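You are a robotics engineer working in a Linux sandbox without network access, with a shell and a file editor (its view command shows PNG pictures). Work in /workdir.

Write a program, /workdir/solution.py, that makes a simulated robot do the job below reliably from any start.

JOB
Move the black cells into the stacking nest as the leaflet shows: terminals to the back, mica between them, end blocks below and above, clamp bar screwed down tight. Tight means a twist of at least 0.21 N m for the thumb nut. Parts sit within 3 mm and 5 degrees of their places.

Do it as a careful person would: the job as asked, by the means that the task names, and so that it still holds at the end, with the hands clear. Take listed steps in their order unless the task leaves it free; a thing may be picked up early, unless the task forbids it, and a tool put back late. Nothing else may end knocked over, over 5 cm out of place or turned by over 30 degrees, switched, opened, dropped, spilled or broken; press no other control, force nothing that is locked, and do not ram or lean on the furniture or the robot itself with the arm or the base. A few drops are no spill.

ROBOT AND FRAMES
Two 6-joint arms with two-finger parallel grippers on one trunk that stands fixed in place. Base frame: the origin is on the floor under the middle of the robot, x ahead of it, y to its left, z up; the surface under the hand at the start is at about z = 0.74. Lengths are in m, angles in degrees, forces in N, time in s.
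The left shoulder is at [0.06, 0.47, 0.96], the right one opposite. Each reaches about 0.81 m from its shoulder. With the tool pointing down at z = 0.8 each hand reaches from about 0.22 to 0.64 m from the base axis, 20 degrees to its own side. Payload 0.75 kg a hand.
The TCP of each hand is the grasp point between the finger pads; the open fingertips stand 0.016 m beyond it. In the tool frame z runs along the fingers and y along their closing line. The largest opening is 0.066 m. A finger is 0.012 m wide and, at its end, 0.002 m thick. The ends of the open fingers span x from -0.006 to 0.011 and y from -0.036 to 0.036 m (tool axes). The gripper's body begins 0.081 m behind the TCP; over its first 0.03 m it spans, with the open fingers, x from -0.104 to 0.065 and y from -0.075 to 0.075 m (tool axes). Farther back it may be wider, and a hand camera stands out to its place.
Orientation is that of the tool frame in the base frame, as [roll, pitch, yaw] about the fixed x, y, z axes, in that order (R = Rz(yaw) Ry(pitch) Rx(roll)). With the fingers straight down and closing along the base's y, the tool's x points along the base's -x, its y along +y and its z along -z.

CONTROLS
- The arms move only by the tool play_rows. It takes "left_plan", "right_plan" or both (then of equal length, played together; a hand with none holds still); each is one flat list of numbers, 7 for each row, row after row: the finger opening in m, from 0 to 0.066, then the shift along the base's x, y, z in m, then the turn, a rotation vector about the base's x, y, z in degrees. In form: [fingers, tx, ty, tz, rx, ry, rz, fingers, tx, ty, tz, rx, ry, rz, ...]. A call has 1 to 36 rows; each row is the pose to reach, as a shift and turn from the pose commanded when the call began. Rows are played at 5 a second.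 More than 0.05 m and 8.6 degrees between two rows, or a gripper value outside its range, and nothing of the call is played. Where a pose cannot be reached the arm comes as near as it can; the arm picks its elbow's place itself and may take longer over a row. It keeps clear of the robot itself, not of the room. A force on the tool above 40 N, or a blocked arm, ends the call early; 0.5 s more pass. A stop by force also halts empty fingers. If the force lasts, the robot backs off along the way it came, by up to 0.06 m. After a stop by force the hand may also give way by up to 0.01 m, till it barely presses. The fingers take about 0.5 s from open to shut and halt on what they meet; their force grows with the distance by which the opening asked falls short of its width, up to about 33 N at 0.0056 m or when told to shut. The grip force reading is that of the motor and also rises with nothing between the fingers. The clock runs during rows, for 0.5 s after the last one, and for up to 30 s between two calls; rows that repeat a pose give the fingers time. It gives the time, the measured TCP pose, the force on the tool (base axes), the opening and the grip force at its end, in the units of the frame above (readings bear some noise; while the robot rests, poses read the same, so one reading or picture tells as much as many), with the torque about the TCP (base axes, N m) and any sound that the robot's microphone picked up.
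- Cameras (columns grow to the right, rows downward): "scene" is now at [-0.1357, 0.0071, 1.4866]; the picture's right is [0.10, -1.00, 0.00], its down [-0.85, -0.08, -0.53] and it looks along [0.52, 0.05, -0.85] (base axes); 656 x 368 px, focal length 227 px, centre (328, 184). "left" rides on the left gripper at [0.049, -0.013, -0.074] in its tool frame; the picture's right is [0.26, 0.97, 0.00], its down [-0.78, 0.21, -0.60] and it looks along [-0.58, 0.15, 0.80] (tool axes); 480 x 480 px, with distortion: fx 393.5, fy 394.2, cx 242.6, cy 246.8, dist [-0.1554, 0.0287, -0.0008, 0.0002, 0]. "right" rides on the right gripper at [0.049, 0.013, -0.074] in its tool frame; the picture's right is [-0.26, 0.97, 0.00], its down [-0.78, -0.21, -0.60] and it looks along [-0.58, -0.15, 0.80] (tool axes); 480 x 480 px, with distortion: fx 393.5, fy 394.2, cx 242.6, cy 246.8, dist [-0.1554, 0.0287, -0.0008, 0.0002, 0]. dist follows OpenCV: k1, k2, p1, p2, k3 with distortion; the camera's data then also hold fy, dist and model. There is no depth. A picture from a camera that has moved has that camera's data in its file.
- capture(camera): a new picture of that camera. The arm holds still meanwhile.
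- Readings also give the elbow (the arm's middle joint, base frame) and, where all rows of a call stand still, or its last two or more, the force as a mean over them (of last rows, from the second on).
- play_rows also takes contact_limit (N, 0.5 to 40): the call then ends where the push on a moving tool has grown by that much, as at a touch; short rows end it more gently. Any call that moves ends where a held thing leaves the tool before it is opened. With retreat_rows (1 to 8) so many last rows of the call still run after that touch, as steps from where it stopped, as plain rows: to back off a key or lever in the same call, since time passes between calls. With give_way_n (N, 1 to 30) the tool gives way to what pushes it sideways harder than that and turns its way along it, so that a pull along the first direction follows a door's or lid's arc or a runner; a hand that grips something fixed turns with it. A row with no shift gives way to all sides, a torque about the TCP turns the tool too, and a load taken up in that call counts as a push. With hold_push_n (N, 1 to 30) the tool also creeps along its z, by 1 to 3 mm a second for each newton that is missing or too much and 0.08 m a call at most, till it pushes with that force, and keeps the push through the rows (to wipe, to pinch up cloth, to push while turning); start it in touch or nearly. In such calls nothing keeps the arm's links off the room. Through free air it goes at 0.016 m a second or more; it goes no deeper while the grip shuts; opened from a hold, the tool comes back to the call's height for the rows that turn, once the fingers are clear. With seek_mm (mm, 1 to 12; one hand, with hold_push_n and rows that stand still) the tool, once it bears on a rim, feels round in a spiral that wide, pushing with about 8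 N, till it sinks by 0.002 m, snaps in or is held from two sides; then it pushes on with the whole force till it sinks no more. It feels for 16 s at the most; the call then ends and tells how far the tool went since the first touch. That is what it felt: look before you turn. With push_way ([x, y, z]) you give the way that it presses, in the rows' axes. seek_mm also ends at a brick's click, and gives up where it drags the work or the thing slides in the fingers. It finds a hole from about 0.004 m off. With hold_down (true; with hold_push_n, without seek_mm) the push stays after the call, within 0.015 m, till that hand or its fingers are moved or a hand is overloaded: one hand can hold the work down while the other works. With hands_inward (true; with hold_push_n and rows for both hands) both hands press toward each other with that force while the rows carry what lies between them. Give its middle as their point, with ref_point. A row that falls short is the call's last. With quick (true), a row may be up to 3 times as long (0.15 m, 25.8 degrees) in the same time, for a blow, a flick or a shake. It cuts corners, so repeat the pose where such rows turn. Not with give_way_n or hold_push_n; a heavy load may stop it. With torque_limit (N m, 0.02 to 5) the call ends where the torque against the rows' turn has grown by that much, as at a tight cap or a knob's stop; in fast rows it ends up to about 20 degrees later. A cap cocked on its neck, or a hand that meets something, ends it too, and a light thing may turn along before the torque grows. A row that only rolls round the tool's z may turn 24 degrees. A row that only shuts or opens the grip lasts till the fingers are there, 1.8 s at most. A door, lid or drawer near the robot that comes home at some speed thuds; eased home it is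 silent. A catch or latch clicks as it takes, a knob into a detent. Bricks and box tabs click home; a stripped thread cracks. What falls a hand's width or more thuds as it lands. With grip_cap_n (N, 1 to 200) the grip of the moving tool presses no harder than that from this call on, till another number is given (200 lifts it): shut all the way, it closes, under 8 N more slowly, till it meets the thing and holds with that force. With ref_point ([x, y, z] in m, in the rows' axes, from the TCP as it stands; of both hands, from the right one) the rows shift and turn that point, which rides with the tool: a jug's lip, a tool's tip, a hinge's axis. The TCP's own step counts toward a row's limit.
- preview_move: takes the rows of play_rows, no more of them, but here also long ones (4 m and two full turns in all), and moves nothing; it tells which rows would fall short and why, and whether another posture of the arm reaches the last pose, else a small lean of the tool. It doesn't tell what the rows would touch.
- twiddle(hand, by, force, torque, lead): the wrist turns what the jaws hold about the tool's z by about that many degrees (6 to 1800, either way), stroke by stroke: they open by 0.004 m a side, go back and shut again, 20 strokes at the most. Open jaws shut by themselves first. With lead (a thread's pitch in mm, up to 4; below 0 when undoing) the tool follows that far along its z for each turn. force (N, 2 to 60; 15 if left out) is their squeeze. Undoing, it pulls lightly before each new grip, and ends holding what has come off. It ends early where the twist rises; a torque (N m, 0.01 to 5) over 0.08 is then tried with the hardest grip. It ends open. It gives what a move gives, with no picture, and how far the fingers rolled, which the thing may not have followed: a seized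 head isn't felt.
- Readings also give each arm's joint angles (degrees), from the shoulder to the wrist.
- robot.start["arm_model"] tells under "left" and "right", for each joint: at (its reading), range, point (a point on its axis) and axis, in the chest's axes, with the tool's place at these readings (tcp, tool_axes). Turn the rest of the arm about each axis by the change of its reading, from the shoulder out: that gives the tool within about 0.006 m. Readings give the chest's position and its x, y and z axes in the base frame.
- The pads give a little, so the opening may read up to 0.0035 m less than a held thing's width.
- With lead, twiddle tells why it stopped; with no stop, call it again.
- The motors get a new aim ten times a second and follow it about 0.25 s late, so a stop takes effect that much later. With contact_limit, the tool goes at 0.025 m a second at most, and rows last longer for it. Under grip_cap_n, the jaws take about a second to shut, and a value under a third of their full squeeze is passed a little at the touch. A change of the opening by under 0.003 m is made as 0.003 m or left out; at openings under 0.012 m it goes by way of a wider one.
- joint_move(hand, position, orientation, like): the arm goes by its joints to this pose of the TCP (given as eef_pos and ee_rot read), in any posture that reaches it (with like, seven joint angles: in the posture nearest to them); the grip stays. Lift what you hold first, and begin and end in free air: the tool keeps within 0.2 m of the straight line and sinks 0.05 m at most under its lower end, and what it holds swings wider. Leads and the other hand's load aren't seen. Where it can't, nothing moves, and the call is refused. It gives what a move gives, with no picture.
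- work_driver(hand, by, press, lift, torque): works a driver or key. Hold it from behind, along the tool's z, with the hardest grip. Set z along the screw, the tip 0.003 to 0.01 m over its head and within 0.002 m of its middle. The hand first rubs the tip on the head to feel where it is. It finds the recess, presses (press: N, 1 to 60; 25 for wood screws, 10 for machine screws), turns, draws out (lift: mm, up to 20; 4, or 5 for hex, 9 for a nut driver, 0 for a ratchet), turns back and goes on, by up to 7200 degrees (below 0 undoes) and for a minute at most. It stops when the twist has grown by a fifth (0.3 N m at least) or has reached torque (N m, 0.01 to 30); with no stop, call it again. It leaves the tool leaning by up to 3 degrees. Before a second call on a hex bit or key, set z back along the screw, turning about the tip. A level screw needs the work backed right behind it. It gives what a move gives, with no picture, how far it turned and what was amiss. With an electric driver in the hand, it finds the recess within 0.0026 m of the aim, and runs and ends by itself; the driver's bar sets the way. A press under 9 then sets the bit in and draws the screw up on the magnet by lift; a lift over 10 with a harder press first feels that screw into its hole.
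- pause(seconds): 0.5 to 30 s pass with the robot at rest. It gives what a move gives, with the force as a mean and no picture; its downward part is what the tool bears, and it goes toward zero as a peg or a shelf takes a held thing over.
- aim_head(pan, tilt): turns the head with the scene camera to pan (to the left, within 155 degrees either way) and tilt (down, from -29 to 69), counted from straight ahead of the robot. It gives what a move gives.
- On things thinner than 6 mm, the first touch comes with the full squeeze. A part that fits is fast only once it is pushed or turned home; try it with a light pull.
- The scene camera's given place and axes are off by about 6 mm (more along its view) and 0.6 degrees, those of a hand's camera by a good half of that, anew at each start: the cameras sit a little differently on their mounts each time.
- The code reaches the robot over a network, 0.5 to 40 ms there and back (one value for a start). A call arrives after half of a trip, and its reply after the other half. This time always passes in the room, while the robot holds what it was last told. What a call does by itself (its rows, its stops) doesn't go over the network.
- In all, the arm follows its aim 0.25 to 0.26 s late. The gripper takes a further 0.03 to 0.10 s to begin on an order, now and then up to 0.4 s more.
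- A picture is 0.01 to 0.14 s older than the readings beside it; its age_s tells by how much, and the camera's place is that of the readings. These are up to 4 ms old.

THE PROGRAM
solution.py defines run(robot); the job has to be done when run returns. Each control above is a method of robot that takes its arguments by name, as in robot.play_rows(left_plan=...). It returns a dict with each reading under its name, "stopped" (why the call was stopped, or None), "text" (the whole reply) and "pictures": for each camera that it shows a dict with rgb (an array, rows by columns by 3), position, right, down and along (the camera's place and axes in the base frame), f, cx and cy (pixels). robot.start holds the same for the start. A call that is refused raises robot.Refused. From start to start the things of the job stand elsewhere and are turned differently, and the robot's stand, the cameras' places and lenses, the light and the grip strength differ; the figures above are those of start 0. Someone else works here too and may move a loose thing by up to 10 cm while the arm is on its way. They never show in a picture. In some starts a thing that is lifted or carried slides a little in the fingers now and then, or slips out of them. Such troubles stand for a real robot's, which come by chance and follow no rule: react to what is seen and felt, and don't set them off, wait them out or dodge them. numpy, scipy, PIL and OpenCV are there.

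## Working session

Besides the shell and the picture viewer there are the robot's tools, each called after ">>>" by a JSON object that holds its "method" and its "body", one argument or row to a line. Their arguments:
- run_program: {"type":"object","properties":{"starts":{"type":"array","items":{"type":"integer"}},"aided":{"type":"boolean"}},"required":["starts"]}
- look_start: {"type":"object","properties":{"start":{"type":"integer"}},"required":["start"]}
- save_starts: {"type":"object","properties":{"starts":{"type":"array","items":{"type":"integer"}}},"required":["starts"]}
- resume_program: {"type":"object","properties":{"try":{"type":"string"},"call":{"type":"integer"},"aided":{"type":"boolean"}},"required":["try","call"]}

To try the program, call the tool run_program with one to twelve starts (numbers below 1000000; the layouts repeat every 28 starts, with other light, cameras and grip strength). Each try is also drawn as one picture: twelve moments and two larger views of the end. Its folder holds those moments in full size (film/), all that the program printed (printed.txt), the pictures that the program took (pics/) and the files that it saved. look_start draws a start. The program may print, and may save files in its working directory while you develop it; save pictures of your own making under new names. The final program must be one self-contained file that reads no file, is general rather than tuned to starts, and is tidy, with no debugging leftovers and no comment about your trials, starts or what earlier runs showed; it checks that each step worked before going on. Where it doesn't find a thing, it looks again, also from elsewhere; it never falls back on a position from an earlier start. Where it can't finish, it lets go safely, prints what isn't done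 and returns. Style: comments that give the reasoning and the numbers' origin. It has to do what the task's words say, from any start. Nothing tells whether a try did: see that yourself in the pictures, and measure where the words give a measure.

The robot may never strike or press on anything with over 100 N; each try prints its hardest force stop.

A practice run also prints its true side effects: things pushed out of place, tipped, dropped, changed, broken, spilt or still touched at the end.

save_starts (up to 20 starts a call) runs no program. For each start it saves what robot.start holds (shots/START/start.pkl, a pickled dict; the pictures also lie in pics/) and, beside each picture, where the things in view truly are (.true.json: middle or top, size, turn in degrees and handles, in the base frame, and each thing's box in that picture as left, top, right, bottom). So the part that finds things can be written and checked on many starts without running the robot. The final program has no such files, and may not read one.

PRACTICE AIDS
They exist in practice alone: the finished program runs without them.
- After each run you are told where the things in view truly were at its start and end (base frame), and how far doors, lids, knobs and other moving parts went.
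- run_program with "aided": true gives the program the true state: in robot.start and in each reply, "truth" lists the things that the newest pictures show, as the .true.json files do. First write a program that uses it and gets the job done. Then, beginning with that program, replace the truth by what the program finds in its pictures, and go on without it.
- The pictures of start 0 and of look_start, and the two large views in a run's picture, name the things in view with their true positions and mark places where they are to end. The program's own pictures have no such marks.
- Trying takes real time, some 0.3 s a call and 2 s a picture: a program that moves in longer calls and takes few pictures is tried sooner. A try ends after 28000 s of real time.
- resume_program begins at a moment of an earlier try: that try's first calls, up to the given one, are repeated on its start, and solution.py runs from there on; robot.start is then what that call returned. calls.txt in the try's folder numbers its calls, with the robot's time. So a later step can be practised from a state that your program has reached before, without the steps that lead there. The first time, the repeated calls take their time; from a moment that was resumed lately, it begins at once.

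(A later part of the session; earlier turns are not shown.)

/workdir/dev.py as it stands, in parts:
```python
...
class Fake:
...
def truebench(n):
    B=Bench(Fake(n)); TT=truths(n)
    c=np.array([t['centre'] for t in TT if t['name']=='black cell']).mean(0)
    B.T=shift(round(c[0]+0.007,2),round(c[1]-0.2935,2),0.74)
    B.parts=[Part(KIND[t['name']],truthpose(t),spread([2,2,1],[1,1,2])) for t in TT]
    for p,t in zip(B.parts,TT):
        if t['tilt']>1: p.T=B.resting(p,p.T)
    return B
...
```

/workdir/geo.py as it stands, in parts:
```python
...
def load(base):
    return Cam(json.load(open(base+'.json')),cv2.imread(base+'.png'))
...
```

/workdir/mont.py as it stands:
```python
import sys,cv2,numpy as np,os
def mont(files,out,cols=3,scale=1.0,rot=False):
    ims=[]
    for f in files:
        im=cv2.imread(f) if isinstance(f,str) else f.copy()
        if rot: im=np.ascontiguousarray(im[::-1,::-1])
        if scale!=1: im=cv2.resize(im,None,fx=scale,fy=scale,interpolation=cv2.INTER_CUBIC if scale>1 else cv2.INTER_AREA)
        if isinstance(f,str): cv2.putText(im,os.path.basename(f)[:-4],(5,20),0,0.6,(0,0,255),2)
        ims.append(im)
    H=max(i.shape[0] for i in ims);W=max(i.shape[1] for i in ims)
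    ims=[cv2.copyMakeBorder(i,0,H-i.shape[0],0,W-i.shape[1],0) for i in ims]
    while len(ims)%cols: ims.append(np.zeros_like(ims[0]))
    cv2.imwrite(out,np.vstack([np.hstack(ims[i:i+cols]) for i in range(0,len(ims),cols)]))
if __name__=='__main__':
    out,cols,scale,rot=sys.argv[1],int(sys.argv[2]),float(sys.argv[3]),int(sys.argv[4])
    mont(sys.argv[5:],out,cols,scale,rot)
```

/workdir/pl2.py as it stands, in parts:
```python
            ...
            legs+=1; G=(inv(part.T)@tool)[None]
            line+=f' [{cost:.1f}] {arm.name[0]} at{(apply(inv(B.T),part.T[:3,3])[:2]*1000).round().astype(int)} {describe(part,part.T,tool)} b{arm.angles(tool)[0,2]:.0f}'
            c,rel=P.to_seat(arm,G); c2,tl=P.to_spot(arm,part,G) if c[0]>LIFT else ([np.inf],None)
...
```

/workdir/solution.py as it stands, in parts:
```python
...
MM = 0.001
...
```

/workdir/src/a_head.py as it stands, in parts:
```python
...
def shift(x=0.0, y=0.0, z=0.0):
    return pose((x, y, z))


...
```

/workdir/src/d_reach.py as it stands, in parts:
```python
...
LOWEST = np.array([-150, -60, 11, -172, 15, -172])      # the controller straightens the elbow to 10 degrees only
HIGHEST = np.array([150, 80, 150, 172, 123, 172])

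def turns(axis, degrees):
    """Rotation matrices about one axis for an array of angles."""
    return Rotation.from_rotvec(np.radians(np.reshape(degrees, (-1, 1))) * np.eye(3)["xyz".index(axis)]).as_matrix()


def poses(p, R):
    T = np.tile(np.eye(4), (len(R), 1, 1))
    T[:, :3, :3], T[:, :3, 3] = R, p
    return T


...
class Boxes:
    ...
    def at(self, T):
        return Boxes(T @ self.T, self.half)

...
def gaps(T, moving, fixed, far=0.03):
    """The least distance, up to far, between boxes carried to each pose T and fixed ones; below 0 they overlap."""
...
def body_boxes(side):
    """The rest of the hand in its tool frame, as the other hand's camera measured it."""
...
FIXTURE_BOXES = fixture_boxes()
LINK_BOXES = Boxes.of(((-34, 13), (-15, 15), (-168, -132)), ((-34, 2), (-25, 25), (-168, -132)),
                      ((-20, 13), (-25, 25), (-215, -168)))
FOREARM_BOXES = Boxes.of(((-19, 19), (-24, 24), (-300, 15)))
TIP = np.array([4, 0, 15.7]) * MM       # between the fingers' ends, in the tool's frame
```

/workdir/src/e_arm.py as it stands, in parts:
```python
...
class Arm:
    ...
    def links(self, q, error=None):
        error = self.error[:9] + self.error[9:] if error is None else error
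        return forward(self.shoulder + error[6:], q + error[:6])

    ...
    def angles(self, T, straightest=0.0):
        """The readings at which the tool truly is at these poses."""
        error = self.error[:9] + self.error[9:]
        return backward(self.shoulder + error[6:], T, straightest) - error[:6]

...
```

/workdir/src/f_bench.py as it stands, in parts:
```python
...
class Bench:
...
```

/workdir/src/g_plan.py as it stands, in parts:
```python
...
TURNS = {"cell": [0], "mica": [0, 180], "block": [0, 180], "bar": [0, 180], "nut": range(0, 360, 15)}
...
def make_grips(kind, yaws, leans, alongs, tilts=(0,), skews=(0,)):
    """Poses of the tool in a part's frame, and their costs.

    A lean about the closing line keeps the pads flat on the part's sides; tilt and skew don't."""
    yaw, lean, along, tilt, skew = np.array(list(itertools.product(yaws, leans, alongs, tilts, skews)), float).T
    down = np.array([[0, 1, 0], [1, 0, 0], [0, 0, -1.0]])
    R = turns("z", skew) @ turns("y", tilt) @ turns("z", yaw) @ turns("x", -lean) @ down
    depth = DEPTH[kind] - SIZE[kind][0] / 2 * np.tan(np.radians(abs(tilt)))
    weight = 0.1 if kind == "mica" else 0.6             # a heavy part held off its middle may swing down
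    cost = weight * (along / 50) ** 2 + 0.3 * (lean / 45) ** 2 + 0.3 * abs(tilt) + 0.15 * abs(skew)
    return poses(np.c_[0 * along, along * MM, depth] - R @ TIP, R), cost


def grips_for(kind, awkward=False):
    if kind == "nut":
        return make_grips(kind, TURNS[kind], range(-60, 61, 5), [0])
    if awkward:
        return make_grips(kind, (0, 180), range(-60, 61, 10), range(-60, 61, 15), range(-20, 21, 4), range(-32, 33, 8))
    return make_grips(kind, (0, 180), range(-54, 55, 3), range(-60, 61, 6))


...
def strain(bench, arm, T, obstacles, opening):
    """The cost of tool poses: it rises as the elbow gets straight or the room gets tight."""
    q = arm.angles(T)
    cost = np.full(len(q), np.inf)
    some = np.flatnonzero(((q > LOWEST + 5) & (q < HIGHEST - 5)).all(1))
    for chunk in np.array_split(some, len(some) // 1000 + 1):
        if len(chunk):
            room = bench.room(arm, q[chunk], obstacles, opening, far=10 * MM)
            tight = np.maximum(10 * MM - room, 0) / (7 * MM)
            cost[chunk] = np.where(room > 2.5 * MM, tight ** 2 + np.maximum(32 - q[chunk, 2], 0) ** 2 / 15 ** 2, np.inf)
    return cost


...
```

View /workdir/tmp/a.png

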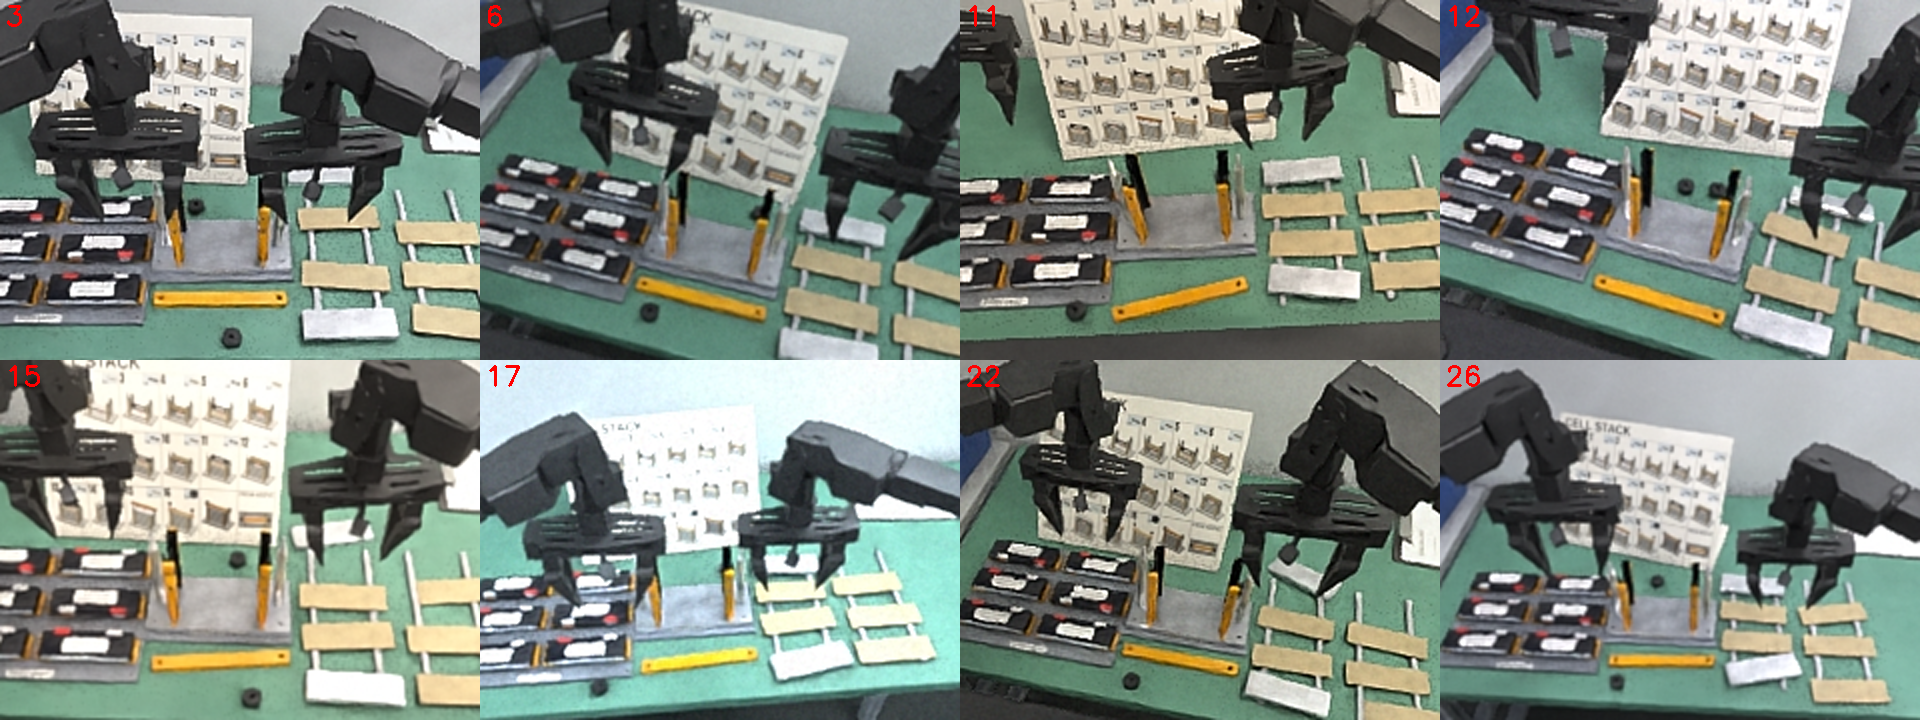

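```bash
cd /workdir && cat > pl3.py <<'E'
from dev import *
cases=[(3,101,53),(6,125,-50),(11,109,-64),(12,119,-37),(15,110,-28),(17,110,-76),(22,95,-98),(26,119,23)]
for n,x,y in cases:
    B=truebench(n); T=B.T@shift(x*MM,y*MM,0.009); obs=FIXTURE_BOXES.at(B.T)
    print('== start',n,B.T[:2,3].tolist(),x,y)
    for tilt in(0,8,16,24,32,40):
        P=np.array(list(itertools.product(range(0,360,4),range(-64,65,2),[-tilt,tilt] if tilt else [0])),float)
        R=turns('z',P[:,0])@turns('y',P[:,2])@turns('x',-P[:,1])@np.array([[0,1,0],[1,0,0],[0,0,-1.]])
        G=poses(np.array([0,0,0.001])-R@TIP,R); out=''
        for arm in B.arms:
            q=arm.angles(T@G); some=np.flatnonzero(((q>LOWEST+4)&(q<HIGHEST-5)).all(1))
            if not len(some): continue
            tool,link,fore=arm.links(q[some]); 
            r=np.concatenate([np.min([gaps(tool[c],body_boxes(arm.side),obs),gaps(link[c],LINK_BOXES,obs),gaps(fore[c],FOREARM_BOXES,obs)],0) for c in np.array_split(np.arange(len(some)),len(some)//1000+1)])*1000
            i=np.argmax(r+np.minimum(q[some,2],25)*0.3)
            out+=f' | {arm.name} room {r[i]:.1f} {P[some[i]]} b{q[some[i],2]:.0f}'
        print('   tilt',tilt,out)
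E
python3 pl3.py
```

```text
== start 3 [0.48, 0.05] 101 53
   tilt 0  | left room 13.5 [ 4. 46.  0.] b46
   tilt 8  | left room 14.6 [172. -38.   8.] b41
   tilt 16  | left room 19.1 [160. -34.  16.] b40
   tilt 24  | left room 20.9 [148. -28.  24.] b42
   tilt 32  | left room 14.1 [244. -14. -32.] b37
   tilt 40  | left room 14.8 [252. -12. -40.] b42
== start 6 [0.48, 0.1] 125 -50
   tilt 0  | left room 10.4 [28. 40.  0.] b40
   tilt 8  | left room 14.0 [20. 36. -8.] b38
   tilt 16  | left room 15.4 [ 12.  32. -16.] b38
   tilt 24  | left room 20.2 [176. -22.  24.] b36
   tilt 32  | left room 20.1 [160.  -6.  32.] b38
   tilt 40  | left room 12.7 [68. 32. 40.] b45
== start 11 [0.43, 0.1] 109 -64
   tilt 0  | left room 30.0 [180. -34.   0.] b39 | right room 5.7 [340. -46.   0.] b45
   tilt 8  | left room 30.0 [168. -26.   8.] b34 | right room 7.0 [156.  52.  -8.] b47
   tilt 16  | left room 30.0 [152. -18.  16.] b35 | right room 5.8 [356. -44. -16.] b45
   tilt 24  | left room 28.4 [260.  -8. -24.] b37 | right room 15.1 [  8. -38. -24.] b42
   tilt 32  | left room 28.1 [272.   2. -32.] b36 | right room 14.2 [ 20. -30. -32.] b42
   tilt 40  | left room 18.1 [284.  12. -40.] b40 | right room 13.5 [104.  24. -40.] b43
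== start 12 [0.48, 0.15] 119 -37
   tilt 0  | left room 26.3 [ 8. 36.  0.] b38
   tilt 8  | left room 30.0 [ 0. 24. -8.] b34
   tilt 16  | left room 30.0 [160.  -6.  16.] b31
   tilt 24  | left room 26.2 [160.  -6.  24.] b47
   tilt 32  | left room 19.1 [56. 36. 32.] b56
   tilt 40  | left room 16.5 [80. 22. 40.] b56
== start 15 [0.48, 0.05] 110 -28
   tilt 0  | left room 1.4 [48. 36.  0.] b39
   tilt 8  | left room 3.8 [36. 34. -8.] b37
   tilt 16  | left room 10.8 [ 32.  32. -16.] b37
   tilt 24  | left room 6.1 [48. 42. 24.] b43
   tilt 32  | left room 8.2 [52. 44. 32.] b47
   tilt 40  | left room 9.4 [64. 36. 40.] b46
== start 17 [0.53, -0.0] 110 -76
   tilt 0  | right room -4.1 [148.  58.   0.] b50
   tilt 8  | right room -6.8 [140.  48.  -8.] b44
   tilt 16  | right room -4.5 [136.  52. -16.] b47
   tilt 24  | right room -0.6 [128.  50. -24.] b48
   tilt 32  | right room 11.4 [  4. -32. -32.] b42
   tilt 40  | right room 5.4 [ 88.  24. -40.] b43
== start 22 [0.48, 0.05] 95 -98
   tilt 0  | right room 25.1 [168.  48.   0.] b47
   tilt 8  | right room 24.9 [164.  50.  -8.] b46
   tilt 16  | right room 27.7 [  4. -32. -16.] b44
   tilt 24  | right room 30.0 [ 24. -28. -24.] b39
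   tilt 32  | right room 30.0 [ 36. -24. -32.] b42
   tilt 40  | right room 28.0 [ 84.   4. -40.] b40
== start 26 [0.53, 0.1] 119 23
   tilt 0  | left room 4.0 [80. 38.  0.] b42
   tilt 8  | left room 9.8 [72. 36. -8.] b39
   tilt 16  | left room 10.1 [ 64.  36. -16.] b40
   tilt 24  | left room 8.2 [ 60.  36. -24.] b41
   tilt 32  | left room 10.3 [104.  14.  32.] b37
   tilt 40  | left room 7.0 [124.  -2.  40.] b40
```

```bash
cd /workdir && python3 - <<'E'
from dev import *
s=Fake(0).start
for j in s['arm_model']['left']['joints'] if 'joints' in s['arm_model']['left'] else s['arm_model']['left'].items(): print(j)
B=Bench(Fake(0)); print(B.arms[0].q, s['left_joint angles'])
import glob
for f in glob.glob('runs/*/log.pkl'):
    L=pickle.load(open(f,'rb'))
    if isinstance(L,tuple): print(f,np.max([l['q'] for l in L[0]],0),np.min([l['q'] for l in L[0]],0))
E
```

```text
('at', [51.49, 13.97, 0.01, 76.69, -0.02, 90.26, 51.24])
('range', [[-175.0, 175.0], [-104.0, 70.0], [0.0, 0.0], [2.0, 178.0], [-175.0, 175.0], [-105.0, 126.0], [-175.0, 175.0]])
('point', [[0.06, 0.47, -0.048], [0.06, 0.47, 0.0], [0.06, 0.47, 0.0], [0.1411, 0.3681, 0.2768], [0.2656, 0.2116, 0.2744], [0.3279, 0.1334, 0.2733], [0.3268, 0.1347, 0.1686]])
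('axis', [[0.0, 0.0, -1.0], [0.7825, 0.6227, 0.0], [0.0, 0.0, 0.0], [0.7825, 0.6227, 0.0], [-0.6226, 0.7824, 0.0115], [0.7825, 0.6226, 0.0004], [0.0097, -0.0128, 0.9999]])
('slides', [False, False, False, False, False, False, False])
('tcp', [0.326, 0.1359, 0.0736])
('tool_axes', [[-1.0, 0.0034, 0.0089], [0.0036, 0.9999, 0.0127], [-0.0089, 0.0128, -0.9999]])
[-51.5  25.2  65.5   0.   90.2 -51.3] [51.5, 14.0, 0.0, 76.7, 0.0, 90.3, 51.2]
runs/008_start16/log.pkl [  5.7  76.9 123.4   0.9  80.8 123. ] [-68.6  -6.8  30.7 -59.2  24.5  -1.3]
runs/009_start16/log.pkl [  5.7  46.6 104.3   2.4  81.2  53.3] [-58.9  -6.5  59.9  -9.   34.   -1.2]
```

```bash
cd /workdir && python3 - <<'E'
s=open('/workdir/src/d_reach.py').read()
s=s.replace("HIGHEST = np.array([150, 80, 150, 172, 123, 172])","HIGHEST = np.array([150, 81.2, 150, 172, 123, 172])\nSPARE = np.array([5, 1, 4, 5, 5, 5])                    # what a plan leaves of each range for corrections")
open('/workdir/src/d_reach.py','w').write(s)
s=open('/workdir/src/g_plan.py').read()
s=s.replace("((q > LOWEST + 5) & (q < HIGHEST - 5))","((q > LOWEST + SPARE) & (q < HIGHEST - SPARE))")
s=s.replace('''            tight = np.maximum(10 * MM - room, 0) / (7 * MM)
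            cost[chunk] = np.where(room > 2.5 * MM, tight ** 2 + np.maximum(32 - q[chunk, 2], 0) ** 2 / 15 ** 2, np.inf)
''','''            short = np.maximum([(10 * MM - room) / (7 * MM), (32 - q[chunk, 2]) / 15, (q[chunk, 1] - 73) / 8], 0)
            cost[chunk] = np.where(room > 2.5 * MM, (short ** 2).sum(0), np.inf)
''')
s=s.replace("range(-32, 33, 8))","range(-24, 25, 6))")
s=s.replace('''        return make_grips(kind, TURNS[kind], range(-60, 61, 5), [0])
''','''        return make_grips(kind, (0, 180), range(-60, 61, 4), [0], range(-24, 25, 6) if awkward else [0], range(0, 180, 6))
''').replace("+ 0.15 * abs(skew)","+ 0.15 * abs(skew) * (kind != \"nut\")")
open('/workdir/src/g_plan.py','w').write(s)
E
sed -i 's/((q>LOWEST+4)&(q<HIGHEST-5))/((q>LOWEST+SPARE)\&(q<HIGHEST-SPARE))/; s/b{q\[some\[i\],2\]:.0f}/s{q[some[i],1]:.0f}/' pl3.py; python3 pl3.py | grep -v 'tilt [34]'; sed -i 's/ b{arm.angles(tool)\[0,2\]:.0f}/ s{arm.angles(tool)[0,1]:.0f}/' pl2.py
(python3 pl2.py 0 1 2 3 4 5 6 7 8 9 10 11 12 13 > tmp/p1.txt 2>&1 &  python3 pl2.py 14 15 16 17 18 19 20 21 22 23 24 25 26 27 > tmp/p2.txt 2>&1; wait); cat tmp/p1.txt tmp/p2.txt | awk '/==|NO WAY|none|Error/ || /\[([4-9]|1[0-9])\./ || /tilt-?[1-9][0-9]* yaw/ || (/block|mica/ && !/yaw-?(0|180) /)' | cut -c1-230
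```

```text
== start 3 [0.48, 0.05] 101 53
   tilt 0  | left room 19.6 [176. -38.   0.] s78
   tilt 8  | left room 21.8 [164. -36.   8.] s79
   tilt 16  | left room 28.2 [152. -30.  16.] s78
   tilt 24  | left room 20.9 [148. -28.  24.] s73
== start 6 [0.48, 0.1] 125 -50
   tilt 0  | left room 21.6 [16. 40.  0.] s80
   tilt 8  | left room 25.4 [ 4. 46. -8.] s80
   tilt 16  | left room 24.7 [180. -24.  16.] s80
   tilt 24  | left room 30.0 [164. -12.  24.] s79
== start 11 [0.43, 0.1] 109 -64
   tilt 0  | left room 30.0 [180. -34.   0.] s74 | right room 19.2 [172.  46.   0.] s80
   tilt 8  | left room 30.0 [164. -20.   8.] s78 | right room 16.6 [180.  46.   8.] s80
   tilt 16  | left room 30.0 [152. -18.  16.] s74 | right room 17.2 [  8. -40. -16.] s79
   tilt 24  | left room 30.0 [260.  -6. -24.] s75 | right room 26.4 [ 20. -30. -24.] s79
== start 12 [0.48, 0.15] 119 -37
   tilt 0  | left room 26.3 [ 8. 36.  0.] s75
   tilt 8  | left room 30.0 [ 0. 18. -8.] s77
   tilt 16  | left room 30.0 [152.   0.  16.] s76
   tilt 24  | left room 28.2 [280.   2. -24.] s79
== start 15 [0.48, 0.05] 110 -28
   tilt 0  | left room 12.4 [36. 32.  0.] s78 | right room -11.4 [136.  42.   0.] s79
   tilt 8  | left room 14.0 [44. 32.  8.] s79 | right room -9.7 [132.  42.  -8.] s80
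   tilt 16  | left room 18.4 [52. 30. 16.] s80 | right room -8.4 [128.  42. -16.] s79
   tilt 24  | left room 18.9 [64. 26. 24.] s80 | right room -6.6 [356. -48. -24.] s80
== start 17 [0.53, -0.0] 110 -76
   tilt 0  | right room 7.8 [160.  54.   0.] s80
   tilt 8  | right room 8.6 [152.  50.  -8.] s80
   tilt 16  | right room 8.3 [148.  54. -16.] s80
   tilt 24  | right room 18.3 [  4. -38. -24.] s80
== start 22 [0.48, 0.05] 95 -98
   tilt 0  | left room -13.0 [32. 50.  0.] s79 | right room 30.0 [176.  44.   0.] s78
   tilt 8  | left room -9.5 [24. 48. -8.] s80 | right room 30.0 [  4. -32.  -8.] s78
   tilt 16  | left room -9.8 [200. -42.  16.] s80 | right room 30.0 [ 20. -30. -16.] s80
   tilt 24  | left room -5.8 [192. -38.  24.] s80 | right room 30.0 [ 24. -28. -24.] s75
== start 26 [0.53, 0.1] 119 23
   tilt 0  | left room 12.5 [84. 30.  0.] s79
   tilt 8  | left room 15.5 [72. 30. -8.] s79
   tilt 16  | left room 12.3 [ 64.  32. -16.] s77
   tilt 24  | left room 16.8 [100.  14.  24.] s80
== start 0 [0.48, 0.05]
== start 1 [0.53, -0.0]
== start 2 [0.48, 0.05]
== start 3 [0.48, 0.05]
12 block [6.2] r at[ 190 -197] lean40 tilt4 yaw156 al-15 d-0.4 s78 -> seat c0.1 drop1 tilt0 b58
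== start 4 [0.48, 0.05]
== start 5 [0.48, 0.05]
== start 6 [0.48, 0.1]
none nut
== start 7 [0.43, 0.1]
== start 8 [0.48, 0.05]
12 block [5.5] r at[ 171 -211] lean50 tilt4 yaw162 al0 d-3.8 s79 -> seat c0.1 drop4 tilt0 b62
== start 9 [0.48, 0.15]
== start 10 [0.48, -0.15]
== start 11 [0.43, 0.1]
== start 12 [0.48, 0.15]
12 block [7.2] r at[ 152 -241] lean50 tilt8 yaw162 al-30 d-4.4 s79 -> seat c0.7 drop9 tilt4 b44
== start 13 [0.43, 0.1]
12 block [4.3] r at[ 165 -208] lean40 tilt0 yaw162 al-15 d-2.1 s79 -> seat c0.2 drop1 tilt0 b52
== start 14 [0.53, -0.0]
== start 15 [0.48, 0.05]
12 block [9.1] r at[ 186 -201] lean40 tilt8 yaw156 al-15 d2.0 s80 -> seat c0.0 drop1 tilt0 b59
15 nut   NO WAY
== start 16 [0.43, 0.1]
== start 17 [0.53, -0.0]
15 nut   [5.2] r at[110 -76] lean52 tilt-12 yaw-96 al0 d-0.1 s78 -> seat c0.0 drop1 tilt0 b46
== start 18 [0.48, 0.05]
12 block [4.3] r at[ 144 -206] lean40 tilt-0 yaw156 al-0 d-4.0 s77 -> seat c0.2 drop2 tilt0 b52
== start 19 [0.43, 0.1]
== start 20 [0.43, 0.1]
12 block [5.6] r at[ 146 -199] lean-40 tilt-4 yaw-24 al15 d-5.8 s78 -> seat c0.0 drop6 tilt0 b47
== start 21 [0.48, 0.05]
== start 22 [0.48, 0.05]
== start 23 [0.43, -0.1]
== start 24 [0.53, -0.0]
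12 block [2.4] r at[ 124 -207] lean40 tilt0 yaw168 al-15 d-4.0 s76 -> seat c0.2 drop2 tilt0 b48
== start 25 [0.43, -0.1]
== start 26 [0.53, 0.1]
 0 block [4.0] r at[-130 -218] lean-3 tilt0 yaw0 al-0 d-4.0 s52 -> spot [1.0] l at[-183  -60] lean30 tilt0 yaw0 al-48 d-3.5 s55 -> seat c0.2 drop1 tilt0 b42
 2 mica  [7.7] l at[ -55 -210] lean-40 tilt-0 yaw-156 al-0 d-4.0 s78 -> spot [0.3] l at[-97 207] lean27 tilt0 yaw0 al-48 d-4.0 s42 -> seat c0.0 drop6 tilt0 b39
 4 mica  NO WAY
 6 mica  [8.9] r at[ -55 -385] lean45 tilt0 yaw0 al12 d-4.0 s70 -> seat c8.6 drop40 tilt-16 b23
12 block [3.8] r at[ 113 -205] lean50 tilt0 yaw168 al-15 d-4.0 s78 -> seat c1.1 drop5 tilt4 b30
15 nut   [7.6] l at[119  23] lean36 tilt18 yaw48 al-0 d1.4 s79 -> seat c0.0 drop1 tilt0 b48
== start 27 [0.48, 0.15]
10 mica  [6.1] r at[ 147 -381] lean40 tilt0 yaw162 al-15 d1.2 s77 -> seat c1.3 drop9 tilt16 b32
```

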